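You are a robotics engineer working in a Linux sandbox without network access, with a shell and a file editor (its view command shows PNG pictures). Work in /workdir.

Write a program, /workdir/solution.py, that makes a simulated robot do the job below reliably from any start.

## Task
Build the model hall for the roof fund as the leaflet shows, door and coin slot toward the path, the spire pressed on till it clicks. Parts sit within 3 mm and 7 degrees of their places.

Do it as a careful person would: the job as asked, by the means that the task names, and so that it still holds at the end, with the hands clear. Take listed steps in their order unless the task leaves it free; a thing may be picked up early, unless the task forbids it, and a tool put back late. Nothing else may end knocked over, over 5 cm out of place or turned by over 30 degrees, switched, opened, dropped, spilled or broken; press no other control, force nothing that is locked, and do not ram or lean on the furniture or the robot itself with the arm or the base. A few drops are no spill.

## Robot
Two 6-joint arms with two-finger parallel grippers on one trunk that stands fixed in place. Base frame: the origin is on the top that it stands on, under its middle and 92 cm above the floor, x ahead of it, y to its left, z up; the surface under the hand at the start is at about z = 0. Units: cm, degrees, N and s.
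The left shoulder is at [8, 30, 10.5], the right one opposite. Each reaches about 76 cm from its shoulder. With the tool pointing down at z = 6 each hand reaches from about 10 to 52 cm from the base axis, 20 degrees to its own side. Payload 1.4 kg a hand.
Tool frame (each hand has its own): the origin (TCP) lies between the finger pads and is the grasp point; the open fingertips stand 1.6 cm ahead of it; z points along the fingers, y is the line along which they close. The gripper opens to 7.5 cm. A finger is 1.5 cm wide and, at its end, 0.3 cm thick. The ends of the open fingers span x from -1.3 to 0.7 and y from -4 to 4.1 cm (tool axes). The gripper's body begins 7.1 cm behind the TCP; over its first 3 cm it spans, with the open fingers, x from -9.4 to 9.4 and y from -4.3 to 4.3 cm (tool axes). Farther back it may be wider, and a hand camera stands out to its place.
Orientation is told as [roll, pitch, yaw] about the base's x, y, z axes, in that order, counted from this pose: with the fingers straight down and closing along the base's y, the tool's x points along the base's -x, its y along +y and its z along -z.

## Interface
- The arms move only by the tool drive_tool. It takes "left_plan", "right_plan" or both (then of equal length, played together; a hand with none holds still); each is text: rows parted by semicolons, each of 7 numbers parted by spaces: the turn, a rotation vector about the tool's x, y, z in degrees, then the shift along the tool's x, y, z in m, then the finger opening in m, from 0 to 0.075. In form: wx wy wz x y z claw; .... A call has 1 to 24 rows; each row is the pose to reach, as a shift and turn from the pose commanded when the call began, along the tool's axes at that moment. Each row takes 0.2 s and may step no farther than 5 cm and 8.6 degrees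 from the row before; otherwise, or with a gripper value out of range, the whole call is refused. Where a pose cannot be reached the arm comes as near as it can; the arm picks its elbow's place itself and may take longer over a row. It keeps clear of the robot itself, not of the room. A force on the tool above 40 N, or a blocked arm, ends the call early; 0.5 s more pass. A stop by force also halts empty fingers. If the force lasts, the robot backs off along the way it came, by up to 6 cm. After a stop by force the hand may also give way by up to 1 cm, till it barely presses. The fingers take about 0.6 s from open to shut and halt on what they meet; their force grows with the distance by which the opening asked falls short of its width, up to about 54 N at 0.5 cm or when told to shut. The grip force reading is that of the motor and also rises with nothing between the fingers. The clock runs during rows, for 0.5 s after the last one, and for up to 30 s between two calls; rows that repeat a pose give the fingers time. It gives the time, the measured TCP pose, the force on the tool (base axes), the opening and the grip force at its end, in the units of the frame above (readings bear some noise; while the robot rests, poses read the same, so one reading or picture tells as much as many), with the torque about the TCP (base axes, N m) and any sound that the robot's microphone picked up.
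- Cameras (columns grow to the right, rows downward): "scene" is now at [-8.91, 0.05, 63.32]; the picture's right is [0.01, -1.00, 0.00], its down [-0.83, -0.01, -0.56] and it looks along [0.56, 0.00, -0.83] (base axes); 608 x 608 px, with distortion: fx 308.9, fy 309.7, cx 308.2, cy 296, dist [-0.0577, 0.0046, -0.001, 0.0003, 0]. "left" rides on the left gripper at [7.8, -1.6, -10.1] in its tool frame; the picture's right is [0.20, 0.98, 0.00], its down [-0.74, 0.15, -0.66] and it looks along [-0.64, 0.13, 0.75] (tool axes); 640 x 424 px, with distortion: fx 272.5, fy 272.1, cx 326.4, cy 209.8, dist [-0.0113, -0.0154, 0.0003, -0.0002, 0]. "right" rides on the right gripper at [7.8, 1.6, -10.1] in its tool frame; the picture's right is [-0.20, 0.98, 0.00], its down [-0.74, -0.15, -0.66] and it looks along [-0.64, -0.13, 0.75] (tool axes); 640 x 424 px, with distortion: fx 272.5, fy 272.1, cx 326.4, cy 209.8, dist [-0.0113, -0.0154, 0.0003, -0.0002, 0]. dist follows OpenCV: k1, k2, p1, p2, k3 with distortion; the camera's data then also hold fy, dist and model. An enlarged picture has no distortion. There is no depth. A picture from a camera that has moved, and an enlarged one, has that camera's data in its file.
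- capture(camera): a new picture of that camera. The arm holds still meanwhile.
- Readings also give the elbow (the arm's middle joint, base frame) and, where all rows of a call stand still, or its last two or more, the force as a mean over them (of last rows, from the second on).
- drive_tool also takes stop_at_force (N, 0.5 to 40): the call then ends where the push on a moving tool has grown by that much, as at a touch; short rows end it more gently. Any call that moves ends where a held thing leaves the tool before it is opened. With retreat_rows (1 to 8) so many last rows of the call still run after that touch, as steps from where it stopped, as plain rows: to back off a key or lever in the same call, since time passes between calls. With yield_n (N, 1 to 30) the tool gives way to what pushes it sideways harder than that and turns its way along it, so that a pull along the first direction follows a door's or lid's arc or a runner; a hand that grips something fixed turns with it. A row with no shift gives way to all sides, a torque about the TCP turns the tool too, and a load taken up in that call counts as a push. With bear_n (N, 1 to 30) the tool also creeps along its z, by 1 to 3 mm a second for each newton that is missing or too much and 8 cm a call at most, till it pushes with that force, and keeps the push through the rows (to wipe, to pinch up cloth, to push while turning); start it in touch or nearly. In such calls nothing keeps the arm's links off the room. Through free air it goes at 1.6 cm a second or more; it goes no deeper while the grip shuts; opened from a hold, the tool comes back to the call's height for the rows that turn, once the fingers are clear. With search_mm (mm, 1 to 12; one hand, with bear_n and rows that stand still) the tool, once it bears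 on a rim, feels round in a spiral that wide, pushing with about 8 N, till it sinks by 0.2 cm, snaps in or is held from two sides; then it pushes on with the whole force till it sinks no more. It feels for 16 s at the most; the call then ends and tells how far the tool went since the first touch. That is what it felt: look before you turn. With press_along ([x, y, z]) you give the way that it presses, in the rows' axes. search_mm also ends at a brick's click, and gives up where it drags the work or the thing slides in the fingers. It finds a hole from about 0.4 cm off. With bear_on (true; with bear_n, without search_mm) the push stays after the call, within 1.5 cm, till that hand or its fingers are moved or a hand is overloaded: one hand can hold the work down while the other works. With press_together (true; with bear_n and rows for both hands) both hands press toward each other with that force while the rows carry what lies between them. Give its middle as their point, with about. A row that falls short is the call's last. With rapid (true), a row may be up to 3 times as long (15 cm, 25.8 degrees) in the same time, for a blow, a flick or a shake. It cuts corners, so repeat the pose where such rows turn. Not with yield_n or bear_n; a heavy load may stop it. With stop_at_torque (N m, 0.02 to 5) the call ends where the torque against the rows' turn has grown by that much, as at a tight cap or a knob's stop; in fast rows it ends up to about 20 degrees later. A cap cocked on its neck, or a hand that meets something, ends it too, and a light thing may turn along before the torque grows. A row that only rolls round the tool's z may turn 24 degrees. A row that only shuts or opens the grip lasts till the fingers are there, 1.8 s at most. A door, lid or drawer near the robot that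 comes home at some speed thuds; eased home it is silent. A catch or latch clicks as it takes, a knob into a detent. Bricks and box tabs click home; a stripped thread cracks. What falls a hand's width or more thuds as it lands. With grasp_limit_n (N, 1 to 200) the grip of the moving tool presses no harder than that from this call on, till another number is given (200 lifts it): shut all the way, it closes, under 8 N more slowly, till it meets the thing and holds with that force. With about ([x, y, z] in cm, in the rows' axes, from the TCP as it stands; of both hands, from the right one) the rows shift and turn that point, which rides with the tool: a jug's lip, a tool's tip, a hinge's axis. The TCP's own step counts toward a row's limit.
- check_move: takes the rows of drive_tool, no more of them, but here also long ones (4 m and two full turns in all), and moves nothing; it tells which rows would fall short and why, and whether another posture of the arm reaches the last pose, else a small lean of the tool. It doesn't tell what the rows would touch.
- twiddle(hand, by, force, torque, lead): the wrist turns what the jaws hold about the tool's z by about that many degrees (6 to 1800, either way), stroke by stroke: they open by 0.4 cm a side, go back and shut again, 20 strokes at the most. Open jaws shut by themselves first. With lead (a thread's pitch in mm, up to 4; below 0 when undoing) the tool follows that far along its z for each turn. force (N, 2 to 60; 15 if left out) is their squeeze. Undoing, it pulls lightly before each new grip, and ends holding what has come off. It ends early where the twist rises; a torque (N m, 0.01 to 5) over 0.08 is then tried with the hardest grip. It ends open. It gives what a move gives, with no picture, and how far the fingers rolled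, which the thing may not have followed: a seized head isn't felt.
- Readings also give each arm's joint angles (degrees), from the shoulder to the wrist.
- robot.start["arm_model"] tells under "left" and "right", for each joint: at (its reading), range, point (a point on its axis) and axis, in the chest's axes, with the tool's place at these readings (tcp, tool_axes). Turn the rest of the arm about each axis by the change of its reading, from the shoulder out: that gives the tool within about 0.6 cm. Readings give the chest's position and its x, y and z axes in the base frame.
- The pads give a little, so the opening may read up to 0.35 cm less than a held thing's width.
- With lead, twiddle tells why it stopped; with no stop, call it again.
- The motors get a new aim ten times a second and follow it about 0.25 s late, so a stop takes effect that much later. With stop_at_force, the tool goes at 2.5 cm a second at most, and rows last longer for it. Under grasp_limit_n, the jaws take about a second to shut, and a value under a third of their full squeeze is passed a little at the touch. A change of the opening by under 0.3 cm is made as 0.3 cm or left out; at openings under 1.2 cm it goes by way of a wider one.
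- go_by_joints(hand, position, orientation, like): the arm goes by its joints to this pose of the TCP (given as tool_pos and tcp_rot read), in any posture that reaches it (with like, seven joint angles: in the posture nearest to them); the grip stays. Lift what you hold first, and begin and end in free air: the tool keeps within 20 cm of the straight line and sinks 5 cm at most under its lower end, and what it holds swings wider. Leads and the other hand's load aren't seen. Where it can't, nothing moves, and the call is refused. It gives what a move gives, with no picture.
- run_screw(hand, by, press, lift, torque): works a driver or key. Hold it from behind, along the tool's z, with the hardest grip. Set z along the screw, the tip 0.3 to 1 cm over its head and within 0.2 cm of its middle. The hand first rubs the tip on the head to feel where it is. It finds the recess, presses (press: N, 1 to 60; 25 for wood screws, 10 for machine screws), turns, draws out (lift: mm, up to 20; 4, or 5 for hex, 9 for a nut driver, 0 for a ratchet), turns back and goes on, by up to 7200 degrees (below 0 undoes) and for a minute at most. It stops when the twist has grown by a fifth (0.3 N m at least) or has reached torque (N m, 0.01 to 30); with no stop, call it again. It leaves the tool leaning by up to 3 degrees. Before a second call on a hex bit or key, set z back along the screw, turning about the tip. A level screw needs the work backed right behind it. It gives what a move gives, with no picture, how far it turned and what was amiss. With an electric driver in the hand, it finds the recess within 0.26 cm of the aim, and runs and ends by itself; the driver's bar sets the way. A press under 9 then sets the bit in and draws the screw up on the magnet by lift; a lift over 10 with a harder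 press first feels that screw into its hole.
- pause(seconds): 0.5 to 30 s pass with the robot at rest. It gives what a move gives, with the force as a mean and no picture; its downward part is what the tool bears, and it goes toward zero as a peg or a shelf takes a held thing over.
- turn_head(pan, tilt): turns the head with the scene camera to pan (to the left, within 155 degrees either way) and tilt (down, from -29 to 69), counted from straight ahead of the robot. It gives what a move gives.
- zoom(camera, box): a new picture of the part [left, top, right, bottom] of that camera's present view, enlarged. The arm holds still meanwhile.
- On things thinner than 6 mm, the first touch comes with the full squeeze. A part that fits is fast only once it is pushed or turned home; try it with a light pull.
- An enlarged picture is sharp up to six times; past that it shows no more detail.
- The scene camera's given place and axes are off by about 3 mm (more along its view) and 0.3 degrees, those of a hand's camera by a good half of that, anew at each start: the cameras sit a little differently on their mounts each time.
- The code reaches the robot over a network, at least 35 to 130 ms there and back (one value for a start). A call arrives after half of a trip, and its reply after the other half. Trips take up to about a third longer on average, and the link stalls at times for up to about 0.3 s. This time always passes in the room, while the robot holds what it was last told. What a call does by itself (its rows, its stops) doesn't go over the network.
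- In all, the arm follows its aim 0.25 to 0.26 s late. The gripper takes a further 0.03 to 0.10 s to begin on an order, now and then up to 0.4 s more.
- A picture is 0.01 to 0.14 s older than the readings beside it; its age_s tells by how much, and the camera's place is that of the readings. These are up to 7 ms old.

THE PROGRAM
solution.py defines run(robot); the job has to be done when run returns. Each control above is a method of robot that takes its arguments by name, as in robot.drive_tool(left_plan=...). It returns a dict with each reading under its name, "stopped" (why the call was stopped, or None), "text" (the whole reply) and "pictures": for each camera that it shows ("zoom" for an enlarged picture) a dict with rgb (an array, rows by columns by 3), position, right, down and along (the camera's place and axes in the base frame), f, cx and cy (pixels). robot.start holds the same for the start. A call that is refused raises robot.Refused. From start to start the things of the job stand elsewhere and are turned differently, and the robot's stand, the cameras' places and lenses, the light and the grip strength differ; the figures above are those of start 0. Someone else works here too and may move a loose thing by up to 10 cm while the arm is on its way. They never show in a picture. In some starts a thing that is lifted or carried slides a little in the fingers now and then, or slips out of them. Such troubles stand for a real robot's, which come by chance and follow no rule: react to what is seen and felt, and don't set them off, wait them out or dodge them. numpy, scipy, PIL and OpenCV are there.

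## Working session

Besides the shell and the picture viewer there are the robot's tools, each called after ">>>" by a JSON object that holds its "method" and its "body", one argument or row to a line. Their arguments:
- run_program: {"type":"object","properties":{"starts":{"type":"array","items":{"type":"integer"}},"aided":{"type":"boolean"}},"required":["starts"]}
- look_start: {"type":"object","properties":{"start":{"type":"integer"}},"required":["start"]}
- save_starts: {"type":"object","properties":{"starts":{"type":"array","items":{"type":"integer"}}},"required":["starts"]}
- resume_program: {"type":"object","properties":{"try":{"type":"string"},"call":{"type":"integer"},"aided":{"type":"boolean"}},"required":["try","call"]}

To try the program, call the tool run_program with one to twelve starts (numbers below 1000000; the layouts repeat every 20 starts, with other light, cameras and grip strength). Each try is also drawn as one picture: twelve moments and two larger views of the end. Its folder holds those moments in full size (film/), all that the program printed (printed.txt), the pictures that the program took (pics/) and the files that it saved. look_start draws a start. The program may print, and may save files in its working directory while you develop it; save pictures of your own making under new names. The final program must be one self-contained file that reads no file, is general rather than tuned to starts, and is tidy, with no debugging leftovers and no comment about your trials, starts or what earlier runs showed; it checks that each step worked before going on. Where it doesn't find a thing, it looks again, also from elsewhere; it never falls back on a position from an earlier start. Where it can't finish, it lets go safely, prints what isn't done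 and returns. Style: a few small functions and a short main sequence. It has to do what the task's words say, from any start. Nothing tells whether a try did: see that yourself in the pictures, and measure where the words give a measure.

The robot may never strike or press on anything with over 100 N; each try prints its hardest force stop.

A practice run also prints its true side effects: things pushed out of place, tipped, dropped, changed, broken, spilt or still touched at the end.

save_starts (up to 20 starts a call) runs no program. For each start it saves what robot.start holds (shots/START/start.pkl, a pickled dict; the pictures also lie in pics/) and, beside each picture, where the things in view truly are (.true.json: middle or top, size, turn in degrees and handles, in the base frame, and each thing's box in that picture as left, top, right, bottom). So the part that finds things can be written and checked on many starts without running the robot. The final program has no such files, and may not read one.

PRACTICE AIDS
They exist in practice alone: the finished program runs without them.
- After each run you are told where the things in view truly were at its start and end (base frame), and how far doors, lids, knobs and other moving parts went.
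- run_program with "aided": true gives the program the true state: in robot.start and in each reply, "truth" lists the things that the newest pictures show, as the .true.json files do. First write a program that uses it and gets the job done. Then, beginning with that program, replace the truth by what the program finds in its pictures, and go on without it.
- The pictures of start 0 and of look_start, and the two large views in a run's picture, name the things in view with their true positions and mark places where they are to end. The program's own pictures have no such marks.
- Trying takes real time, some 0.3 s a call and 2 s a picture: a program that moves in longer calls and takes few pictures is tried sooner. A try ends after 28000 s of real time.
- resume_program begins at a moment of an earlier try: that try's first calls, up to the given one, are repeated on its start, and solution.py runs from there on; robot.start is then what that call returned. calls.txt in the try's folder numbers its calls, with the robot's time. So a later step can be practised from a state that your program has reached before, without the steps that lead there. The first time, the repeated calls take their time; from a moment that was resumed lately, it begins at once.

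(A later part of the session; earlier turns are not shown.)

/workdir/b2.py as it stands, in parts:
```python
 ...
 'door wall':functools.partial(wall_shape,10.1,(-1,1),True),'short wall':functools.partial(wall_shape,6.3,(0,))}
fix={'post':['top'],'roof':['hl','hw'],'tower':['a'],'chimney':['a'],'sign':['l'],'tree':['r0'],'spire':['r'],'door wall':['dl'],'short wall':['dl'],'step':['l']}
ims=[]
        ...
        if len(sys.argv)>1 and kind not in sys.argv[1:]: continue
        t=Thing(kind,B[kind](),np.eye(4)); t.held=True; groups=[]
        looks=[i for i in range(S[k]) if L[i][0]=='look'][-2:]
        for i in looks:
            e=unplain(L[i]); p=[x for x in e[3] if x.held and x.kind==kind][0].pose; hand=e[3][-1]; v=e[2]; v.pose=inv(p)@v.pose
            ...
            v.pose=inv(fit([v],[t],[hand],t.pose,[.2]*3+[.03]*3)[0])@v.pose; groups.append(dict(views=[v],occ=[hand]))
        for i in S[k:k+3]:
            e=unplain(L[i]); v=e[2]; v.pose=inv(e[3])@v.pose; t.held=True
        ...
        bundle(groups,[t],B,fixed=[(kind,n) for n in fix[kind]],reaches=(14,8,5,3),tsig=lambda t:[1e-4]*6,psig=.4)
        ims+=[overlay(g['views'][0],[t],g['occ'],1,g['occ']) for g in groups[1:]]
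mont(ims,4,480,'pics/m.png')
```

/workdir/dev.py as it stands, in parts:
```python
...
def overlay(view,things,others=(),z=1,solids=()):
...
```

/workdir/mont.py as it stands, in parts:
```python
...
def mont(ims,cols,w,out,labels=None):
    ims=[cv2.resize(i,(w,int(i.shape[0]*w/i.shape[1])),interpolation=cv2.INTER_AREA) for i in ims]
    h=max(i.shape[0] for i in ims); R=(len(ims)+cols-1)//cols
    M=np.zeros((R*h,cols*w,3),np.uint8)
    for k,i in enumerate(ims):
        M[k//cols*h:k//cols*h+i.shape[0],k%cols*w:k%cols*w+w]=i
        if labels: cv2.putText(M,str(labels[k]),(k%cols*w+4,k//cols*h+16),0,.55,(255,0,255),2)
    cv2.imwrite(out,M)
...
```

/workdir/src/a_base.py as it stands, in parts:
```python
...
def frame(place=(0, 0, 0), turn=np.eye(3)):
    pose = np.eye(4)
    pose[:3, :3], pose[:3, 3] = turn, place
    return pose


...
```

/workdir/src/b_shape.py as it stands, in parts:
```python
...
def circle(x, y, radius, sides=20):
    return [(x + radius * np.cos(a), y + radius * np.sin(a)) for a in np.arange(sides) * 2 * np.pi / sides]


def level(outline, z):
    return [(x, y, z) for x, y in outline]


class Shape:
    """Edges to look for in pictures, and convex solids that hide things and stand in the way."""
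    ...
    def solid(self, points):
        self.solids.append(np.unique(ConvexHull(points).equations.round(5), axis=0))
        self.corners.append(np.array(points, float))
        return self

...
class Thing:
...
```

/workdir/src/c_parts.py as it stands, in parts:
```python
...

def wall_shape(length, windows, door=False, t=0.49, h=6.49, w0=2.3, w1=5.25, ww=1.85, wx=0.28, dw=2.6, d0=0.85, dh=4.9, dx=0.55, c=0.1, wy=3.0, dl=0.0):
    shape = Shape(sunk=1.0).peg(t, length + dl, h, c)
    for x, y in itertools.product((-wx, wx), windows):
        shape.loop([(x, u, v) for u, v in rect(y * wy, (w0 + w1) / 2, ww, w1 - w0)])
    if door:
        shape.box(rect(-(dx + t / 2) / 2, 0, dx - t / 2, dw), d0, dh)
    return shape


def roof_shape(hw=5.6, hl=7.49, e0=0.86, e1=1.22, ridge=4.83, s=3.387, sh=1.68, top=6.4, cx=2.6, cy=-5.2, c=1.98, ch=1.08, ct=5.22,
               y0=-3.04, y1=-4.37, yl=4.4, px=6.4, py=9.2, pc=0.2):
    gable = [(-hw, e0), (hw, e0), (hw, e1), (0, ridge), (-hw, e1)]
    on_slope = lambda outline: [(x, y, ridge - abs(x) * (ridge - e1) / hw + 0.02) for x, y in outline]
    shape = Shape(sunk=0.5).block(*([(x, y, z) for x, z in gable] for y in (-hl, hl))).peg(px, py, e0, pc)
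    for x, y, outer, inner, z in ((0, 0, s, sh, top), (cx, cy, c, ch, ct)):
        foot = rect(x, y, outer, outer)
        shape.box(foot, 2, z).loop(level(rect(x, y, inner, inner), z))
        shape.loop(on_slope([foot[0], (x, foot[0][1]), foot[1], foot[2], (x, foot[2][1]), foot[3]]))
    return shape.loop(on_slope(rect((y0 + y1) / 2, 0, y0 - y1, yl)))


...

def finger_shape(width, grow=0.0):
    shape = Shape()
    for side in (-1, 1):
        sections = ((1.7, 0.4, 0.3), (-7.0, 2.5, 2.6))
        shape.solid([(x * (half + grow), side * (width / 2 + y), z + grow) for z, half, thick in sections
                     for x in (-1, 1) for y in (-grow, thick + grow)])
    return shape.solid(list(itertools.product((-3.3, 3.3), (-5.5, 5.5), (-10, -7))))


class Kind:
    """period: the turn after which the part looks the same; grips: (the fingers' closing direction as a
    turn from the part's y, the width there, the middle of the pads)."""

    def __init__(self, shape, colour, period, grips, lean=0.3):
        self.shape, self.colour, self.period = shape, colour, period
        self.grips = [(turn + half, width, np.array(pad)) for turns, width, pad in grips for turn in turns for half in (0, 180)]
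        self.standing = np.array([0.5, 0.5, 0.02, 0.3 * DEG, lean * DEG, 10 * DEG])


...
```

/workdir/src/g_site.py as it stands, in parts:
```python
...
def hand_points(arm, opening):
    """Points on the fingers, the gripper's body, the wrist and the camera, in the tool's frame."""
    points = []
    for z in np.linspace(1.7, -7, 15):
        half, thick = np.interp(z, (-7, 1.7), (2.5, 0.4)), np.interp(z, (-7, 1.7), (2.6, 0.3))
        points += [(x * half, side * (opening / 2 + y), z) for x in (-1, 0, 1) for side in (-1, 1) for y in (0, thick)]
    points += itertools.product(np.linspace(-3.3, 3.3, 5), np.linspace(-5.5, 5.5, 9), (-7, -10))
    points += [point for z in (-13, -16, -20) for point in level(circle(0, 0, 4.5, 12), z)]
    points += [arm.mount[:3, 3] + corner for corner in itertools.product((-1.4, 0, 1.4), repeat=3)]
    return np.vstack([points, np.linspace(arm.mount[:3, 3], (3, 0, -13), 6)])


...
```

View /workdir/pics/m.png

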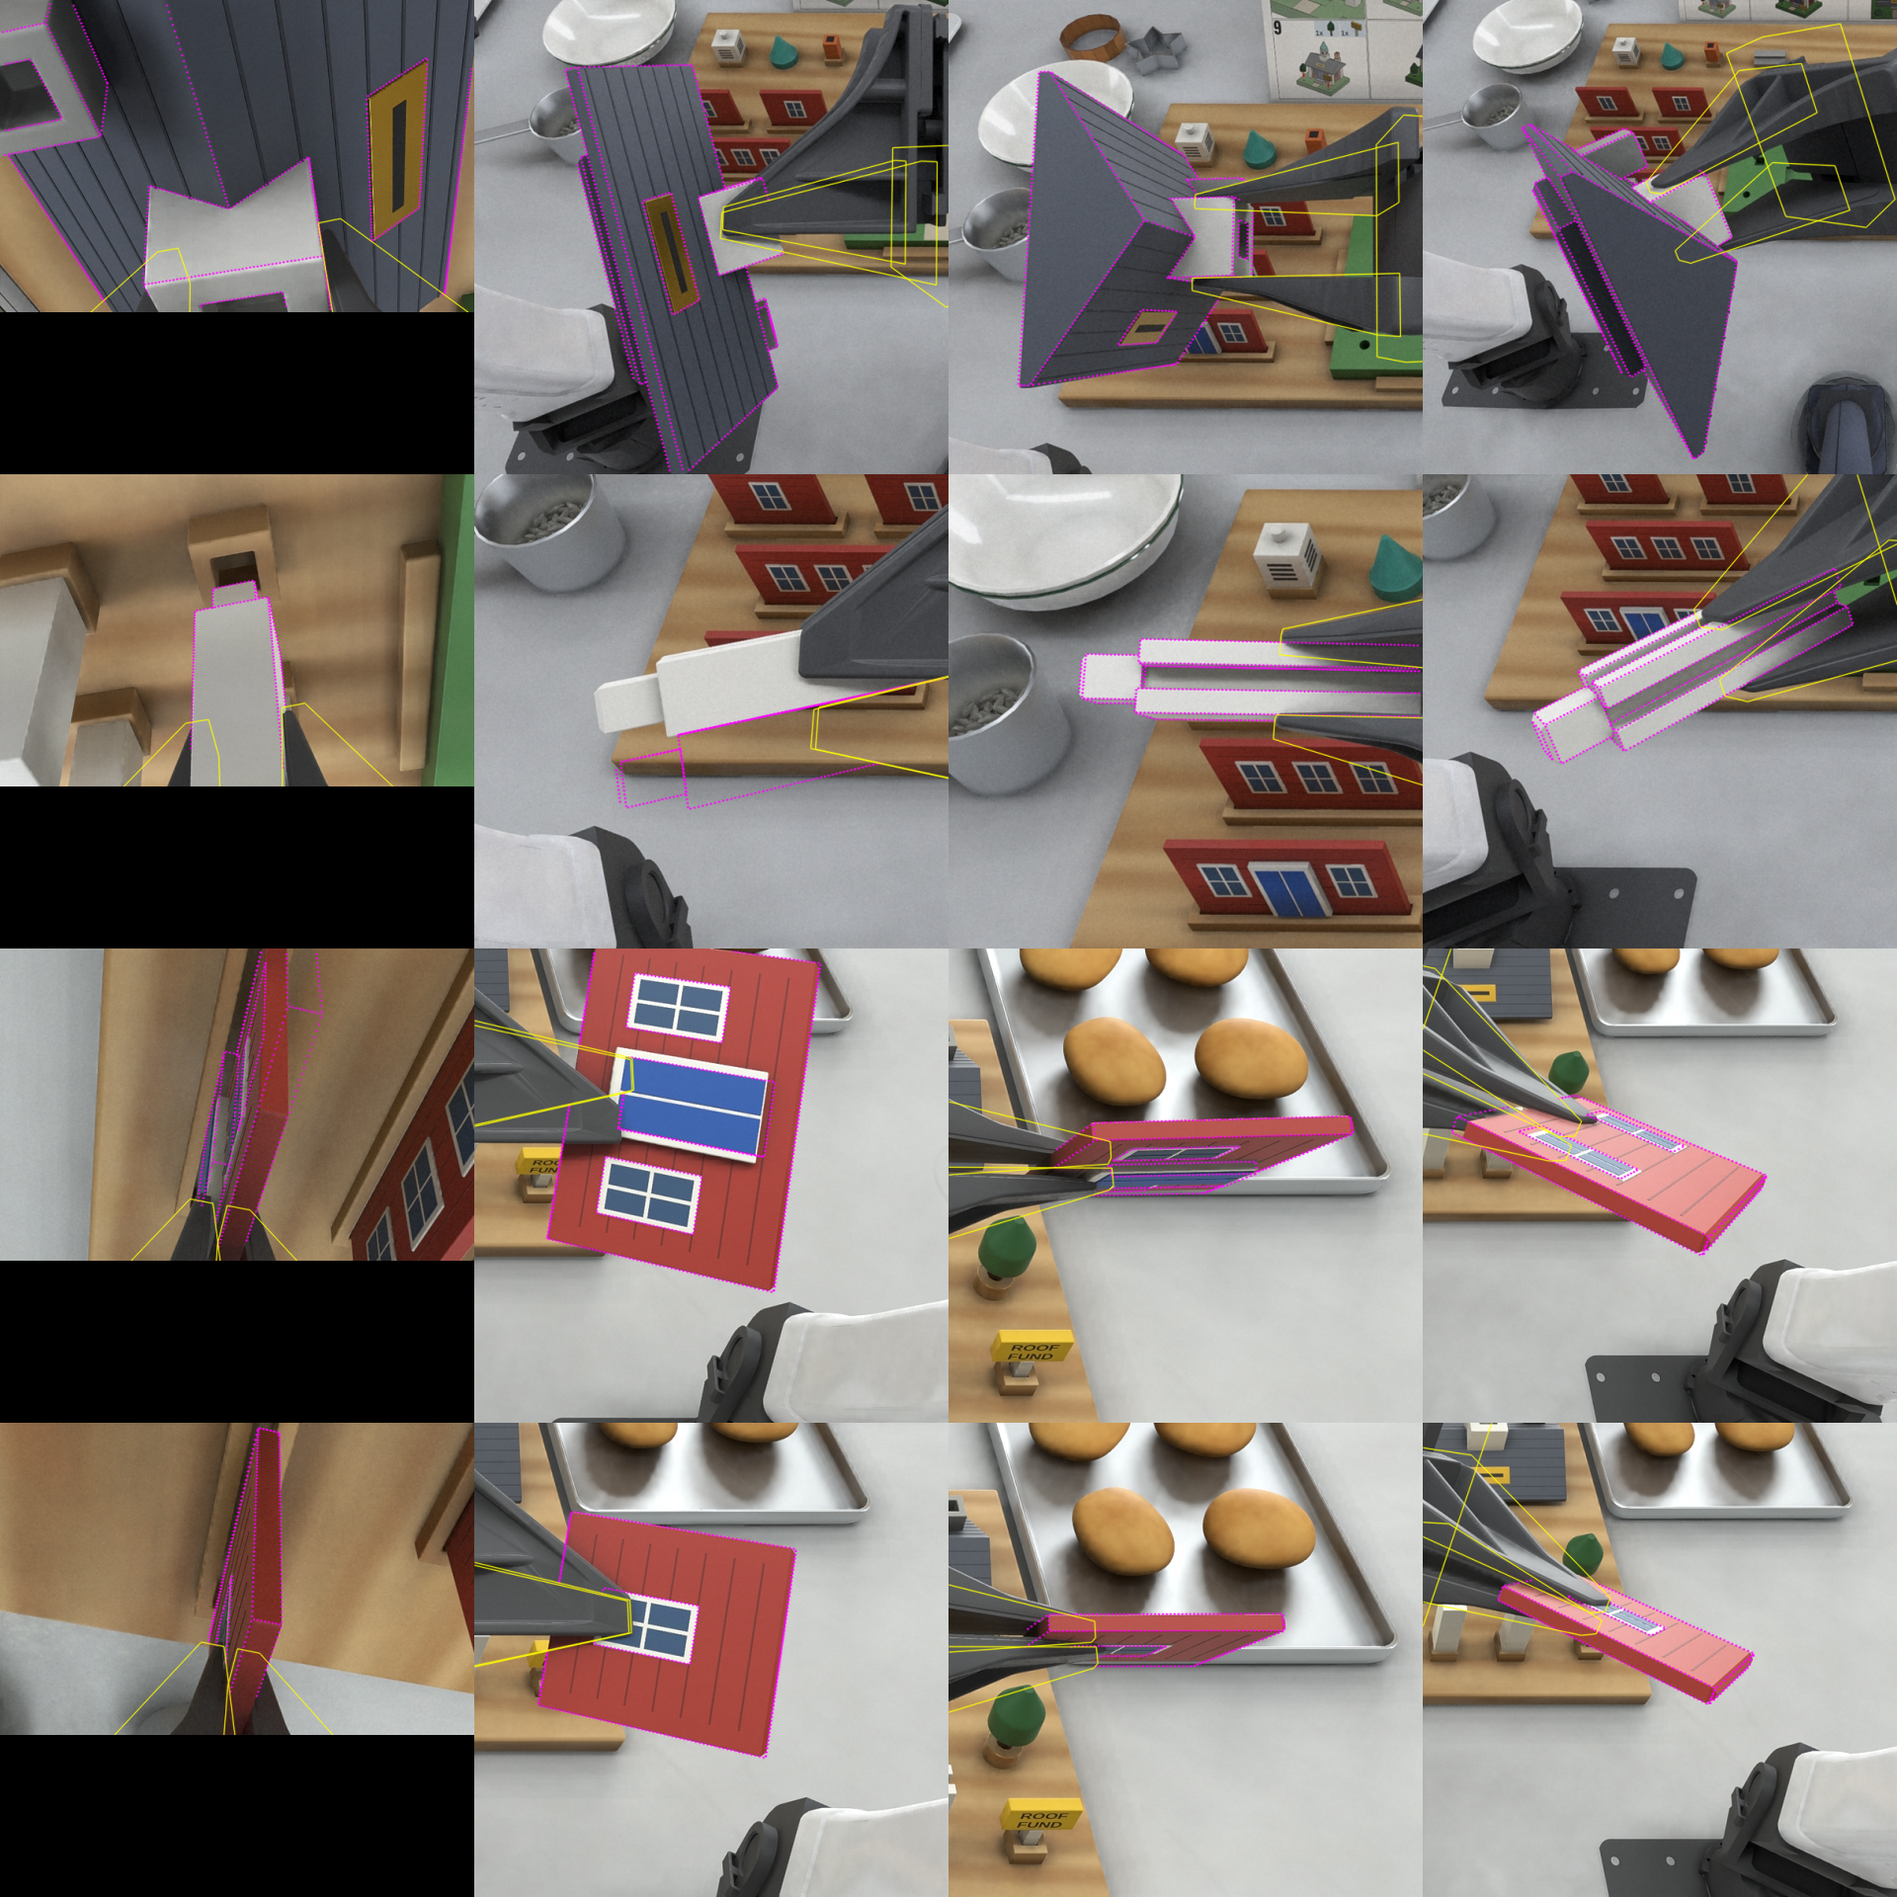

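```bash
cd /workdir; python3 - <<'E'
s=open('src/c_parts.py').read()
i=s.index('def finger_shape'); j=s.index('class Kind')
s=s[:i]+'''# a finger's sections: the place along the tool's z, its ends in x, and its thickness
FINGER = np.array([(-6.8, -9.3, 1.0, 2.4), (-4.7, -6.5, 0.9, 1.7), (-1.5, -3.5, 0.7, 0.8), (1.7, -0.5, 0.5, 0.25)])


def finger_shape(width, grow=0.0):
    shape = Shape()
    for side, k in itertools.product((-1, 1), range(len(FINGER) - 1)):
        shape.solid([(x, side * (width / 2 + y), z + grow) for z, far, near, thick in FINGER[k:k + 2]
                     for x in (far - grow, near + grow) for y in (-grow, thick + grow)])
    return shape.solid(list(itertools.product((-9.3, 1.8), (-5.5, 5.5), (-10, -6.8))))


'''+s[j:]
s=s.replace("t=0.49, h=6.49, w0=2.3, w1=5.25, ww=1.85, wx=0.28, dw=2.6, d0=0.85, dh=4.9, dx=0.55","t=0.49, h=6.49, w0=2.38, w1=5.17, ww=1.81, wx=0.28, dw=2.7, d0=0.95, dh=5.15, dx=0.57")
s=s.replace("e0=0.86, e1=1.22, ridge=4.83, s=3.387, sh=1.68, top=6.4","e0=0.8, e1=1.2, ridge=4.79, s=3.39, sh=1.67, top=6.39").replace("ct=5.22","ct=5.2").replace("y0=-3.04, y1=-4.37, yl=4.4, px=6.4, py=9.2","y0=-3.02, y1=-4.4, yl=4.42, px=6.52, py=9.0")
open('src/c_parts.py','w').write(s)
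s=open('src/g_site.py').read()
i=s.index("        half, thick = np.interp"); j=s.index("    points += [point for z in (-13")
s=s[:i]+'''        far, near, thick = (np.interp(z, FINGER[:, 0], column) for column in FINGER.T[1:])
        points += [(x, side * (opening / 2 + y), z) for x in np.linspace(far, near, 6) for side in (-1, 1) for y in (0, thick)]
    points += itertools.product(np.linspace(-9.3, 1.8, 8), np.linspace(-5.5, 5.5, 9), (-6.8, -10))
'''+s[j:]
s=s.replace("np.linspace(1.7, -7, 15)","np.linspace(1.7, -6.8, 18)").replace("level(circle(0, 0, 4.5, 12), z)","level(circle(-3.5, 0, 4.5, 12), z)")
open('src/g_site.py','w').write(s)
s=open('b2.py').read()
s=s.replace("for i in S[k:k+3]:","for i in [i for i in S[k:k+3] if (kind,i)!=('post',74)]:").replace("for i in looks:","for i in looks if kind!='door wall' else looks[:0]:").replace("t.held=True; groups=[]","t.held=True; groups=[]; hand=Thing('hand',finger_shape(0),frame((0,0,99)))").replace("ims+=[overlay(g['views'][0],[t],g['occ'],1,g['occ']) for g in groups[1:]]","ims+=[overlay(g['views'][0],[t],g['occ'],1,g['occ'])[92 if g['views'][0].size[1]>500 else 0:][:424,:608] for g in groups[1:4] if 1]")
s=s.replace("mont(ims,4,480","mont(ims,4,470").replace("'post':['top']","'post':['a','d','g','top']")
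open('b2.py','w').write(s)
E
python3 b2.py post "door wall" tower chimney sign tree spire | grep -v '^[0-9]'
```

```text
post 76 0.79; post 78 0.84; 14 860 0.4089998053436563
post peg=1.080 foot=1.422 c=0.120
pix [0.051 0.065]
spire 40 0.62; spire 42 0.72; spire 44 0.81; 14 560 0.6107396071177784
spire low=1.033 r1=1.596 tip=0.163? top=4.012?
pix [ 0.018 -0.023]
door wall 40 0.67; door wall 42 0.71; door wall 44 0.81; 14 1205 0.4822771903771068
door wall t=0.473 h=6.465 w0=2.353 w1=5.156 ww=1.803 wx=0.277 dw=2.800 d0=1.002 dh=5.039 dx=0.525 c=0.000 wy=3.004
pix [ 0.064 -0.096]
tower 40 0.8; tower 42 0.78; tower 44 0.76; 14 1084 0.4212759357205142
tower foot=1.024 top=3.808 peg=1.605 pin=0.402 tip=4.764 c=0.120 lw=1.417 l0=1.818 lp=0.404 lh=0.212
pix [-0.039 -0.047]
chimney 79 0.92; chimney 81 0.79; chimney 83 0.88; 14 436 0.4022286748405893
chimney foot=1.022 top=3.603 peg=0.994 flue=0.923 c=0.118
pix [-0.002 -0.021]
sign 40 0.87; sign 42 0.87; sign 44 0.86; 14 621 0.28321614803710427
sign t=0.764 low=3.171 top=5.402 stem=0.798 c=0.113
pix [ 0.006 -0.053]
tree 74 0.66; tree 76 0.56; tree 78 0.46; 14 524 0.40035499648535394
tree stem=0.402 low=3.301 r1=1.537 mid=5.134 r2=0.335? top=7.163?
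pix [-0.007  0.006]
```

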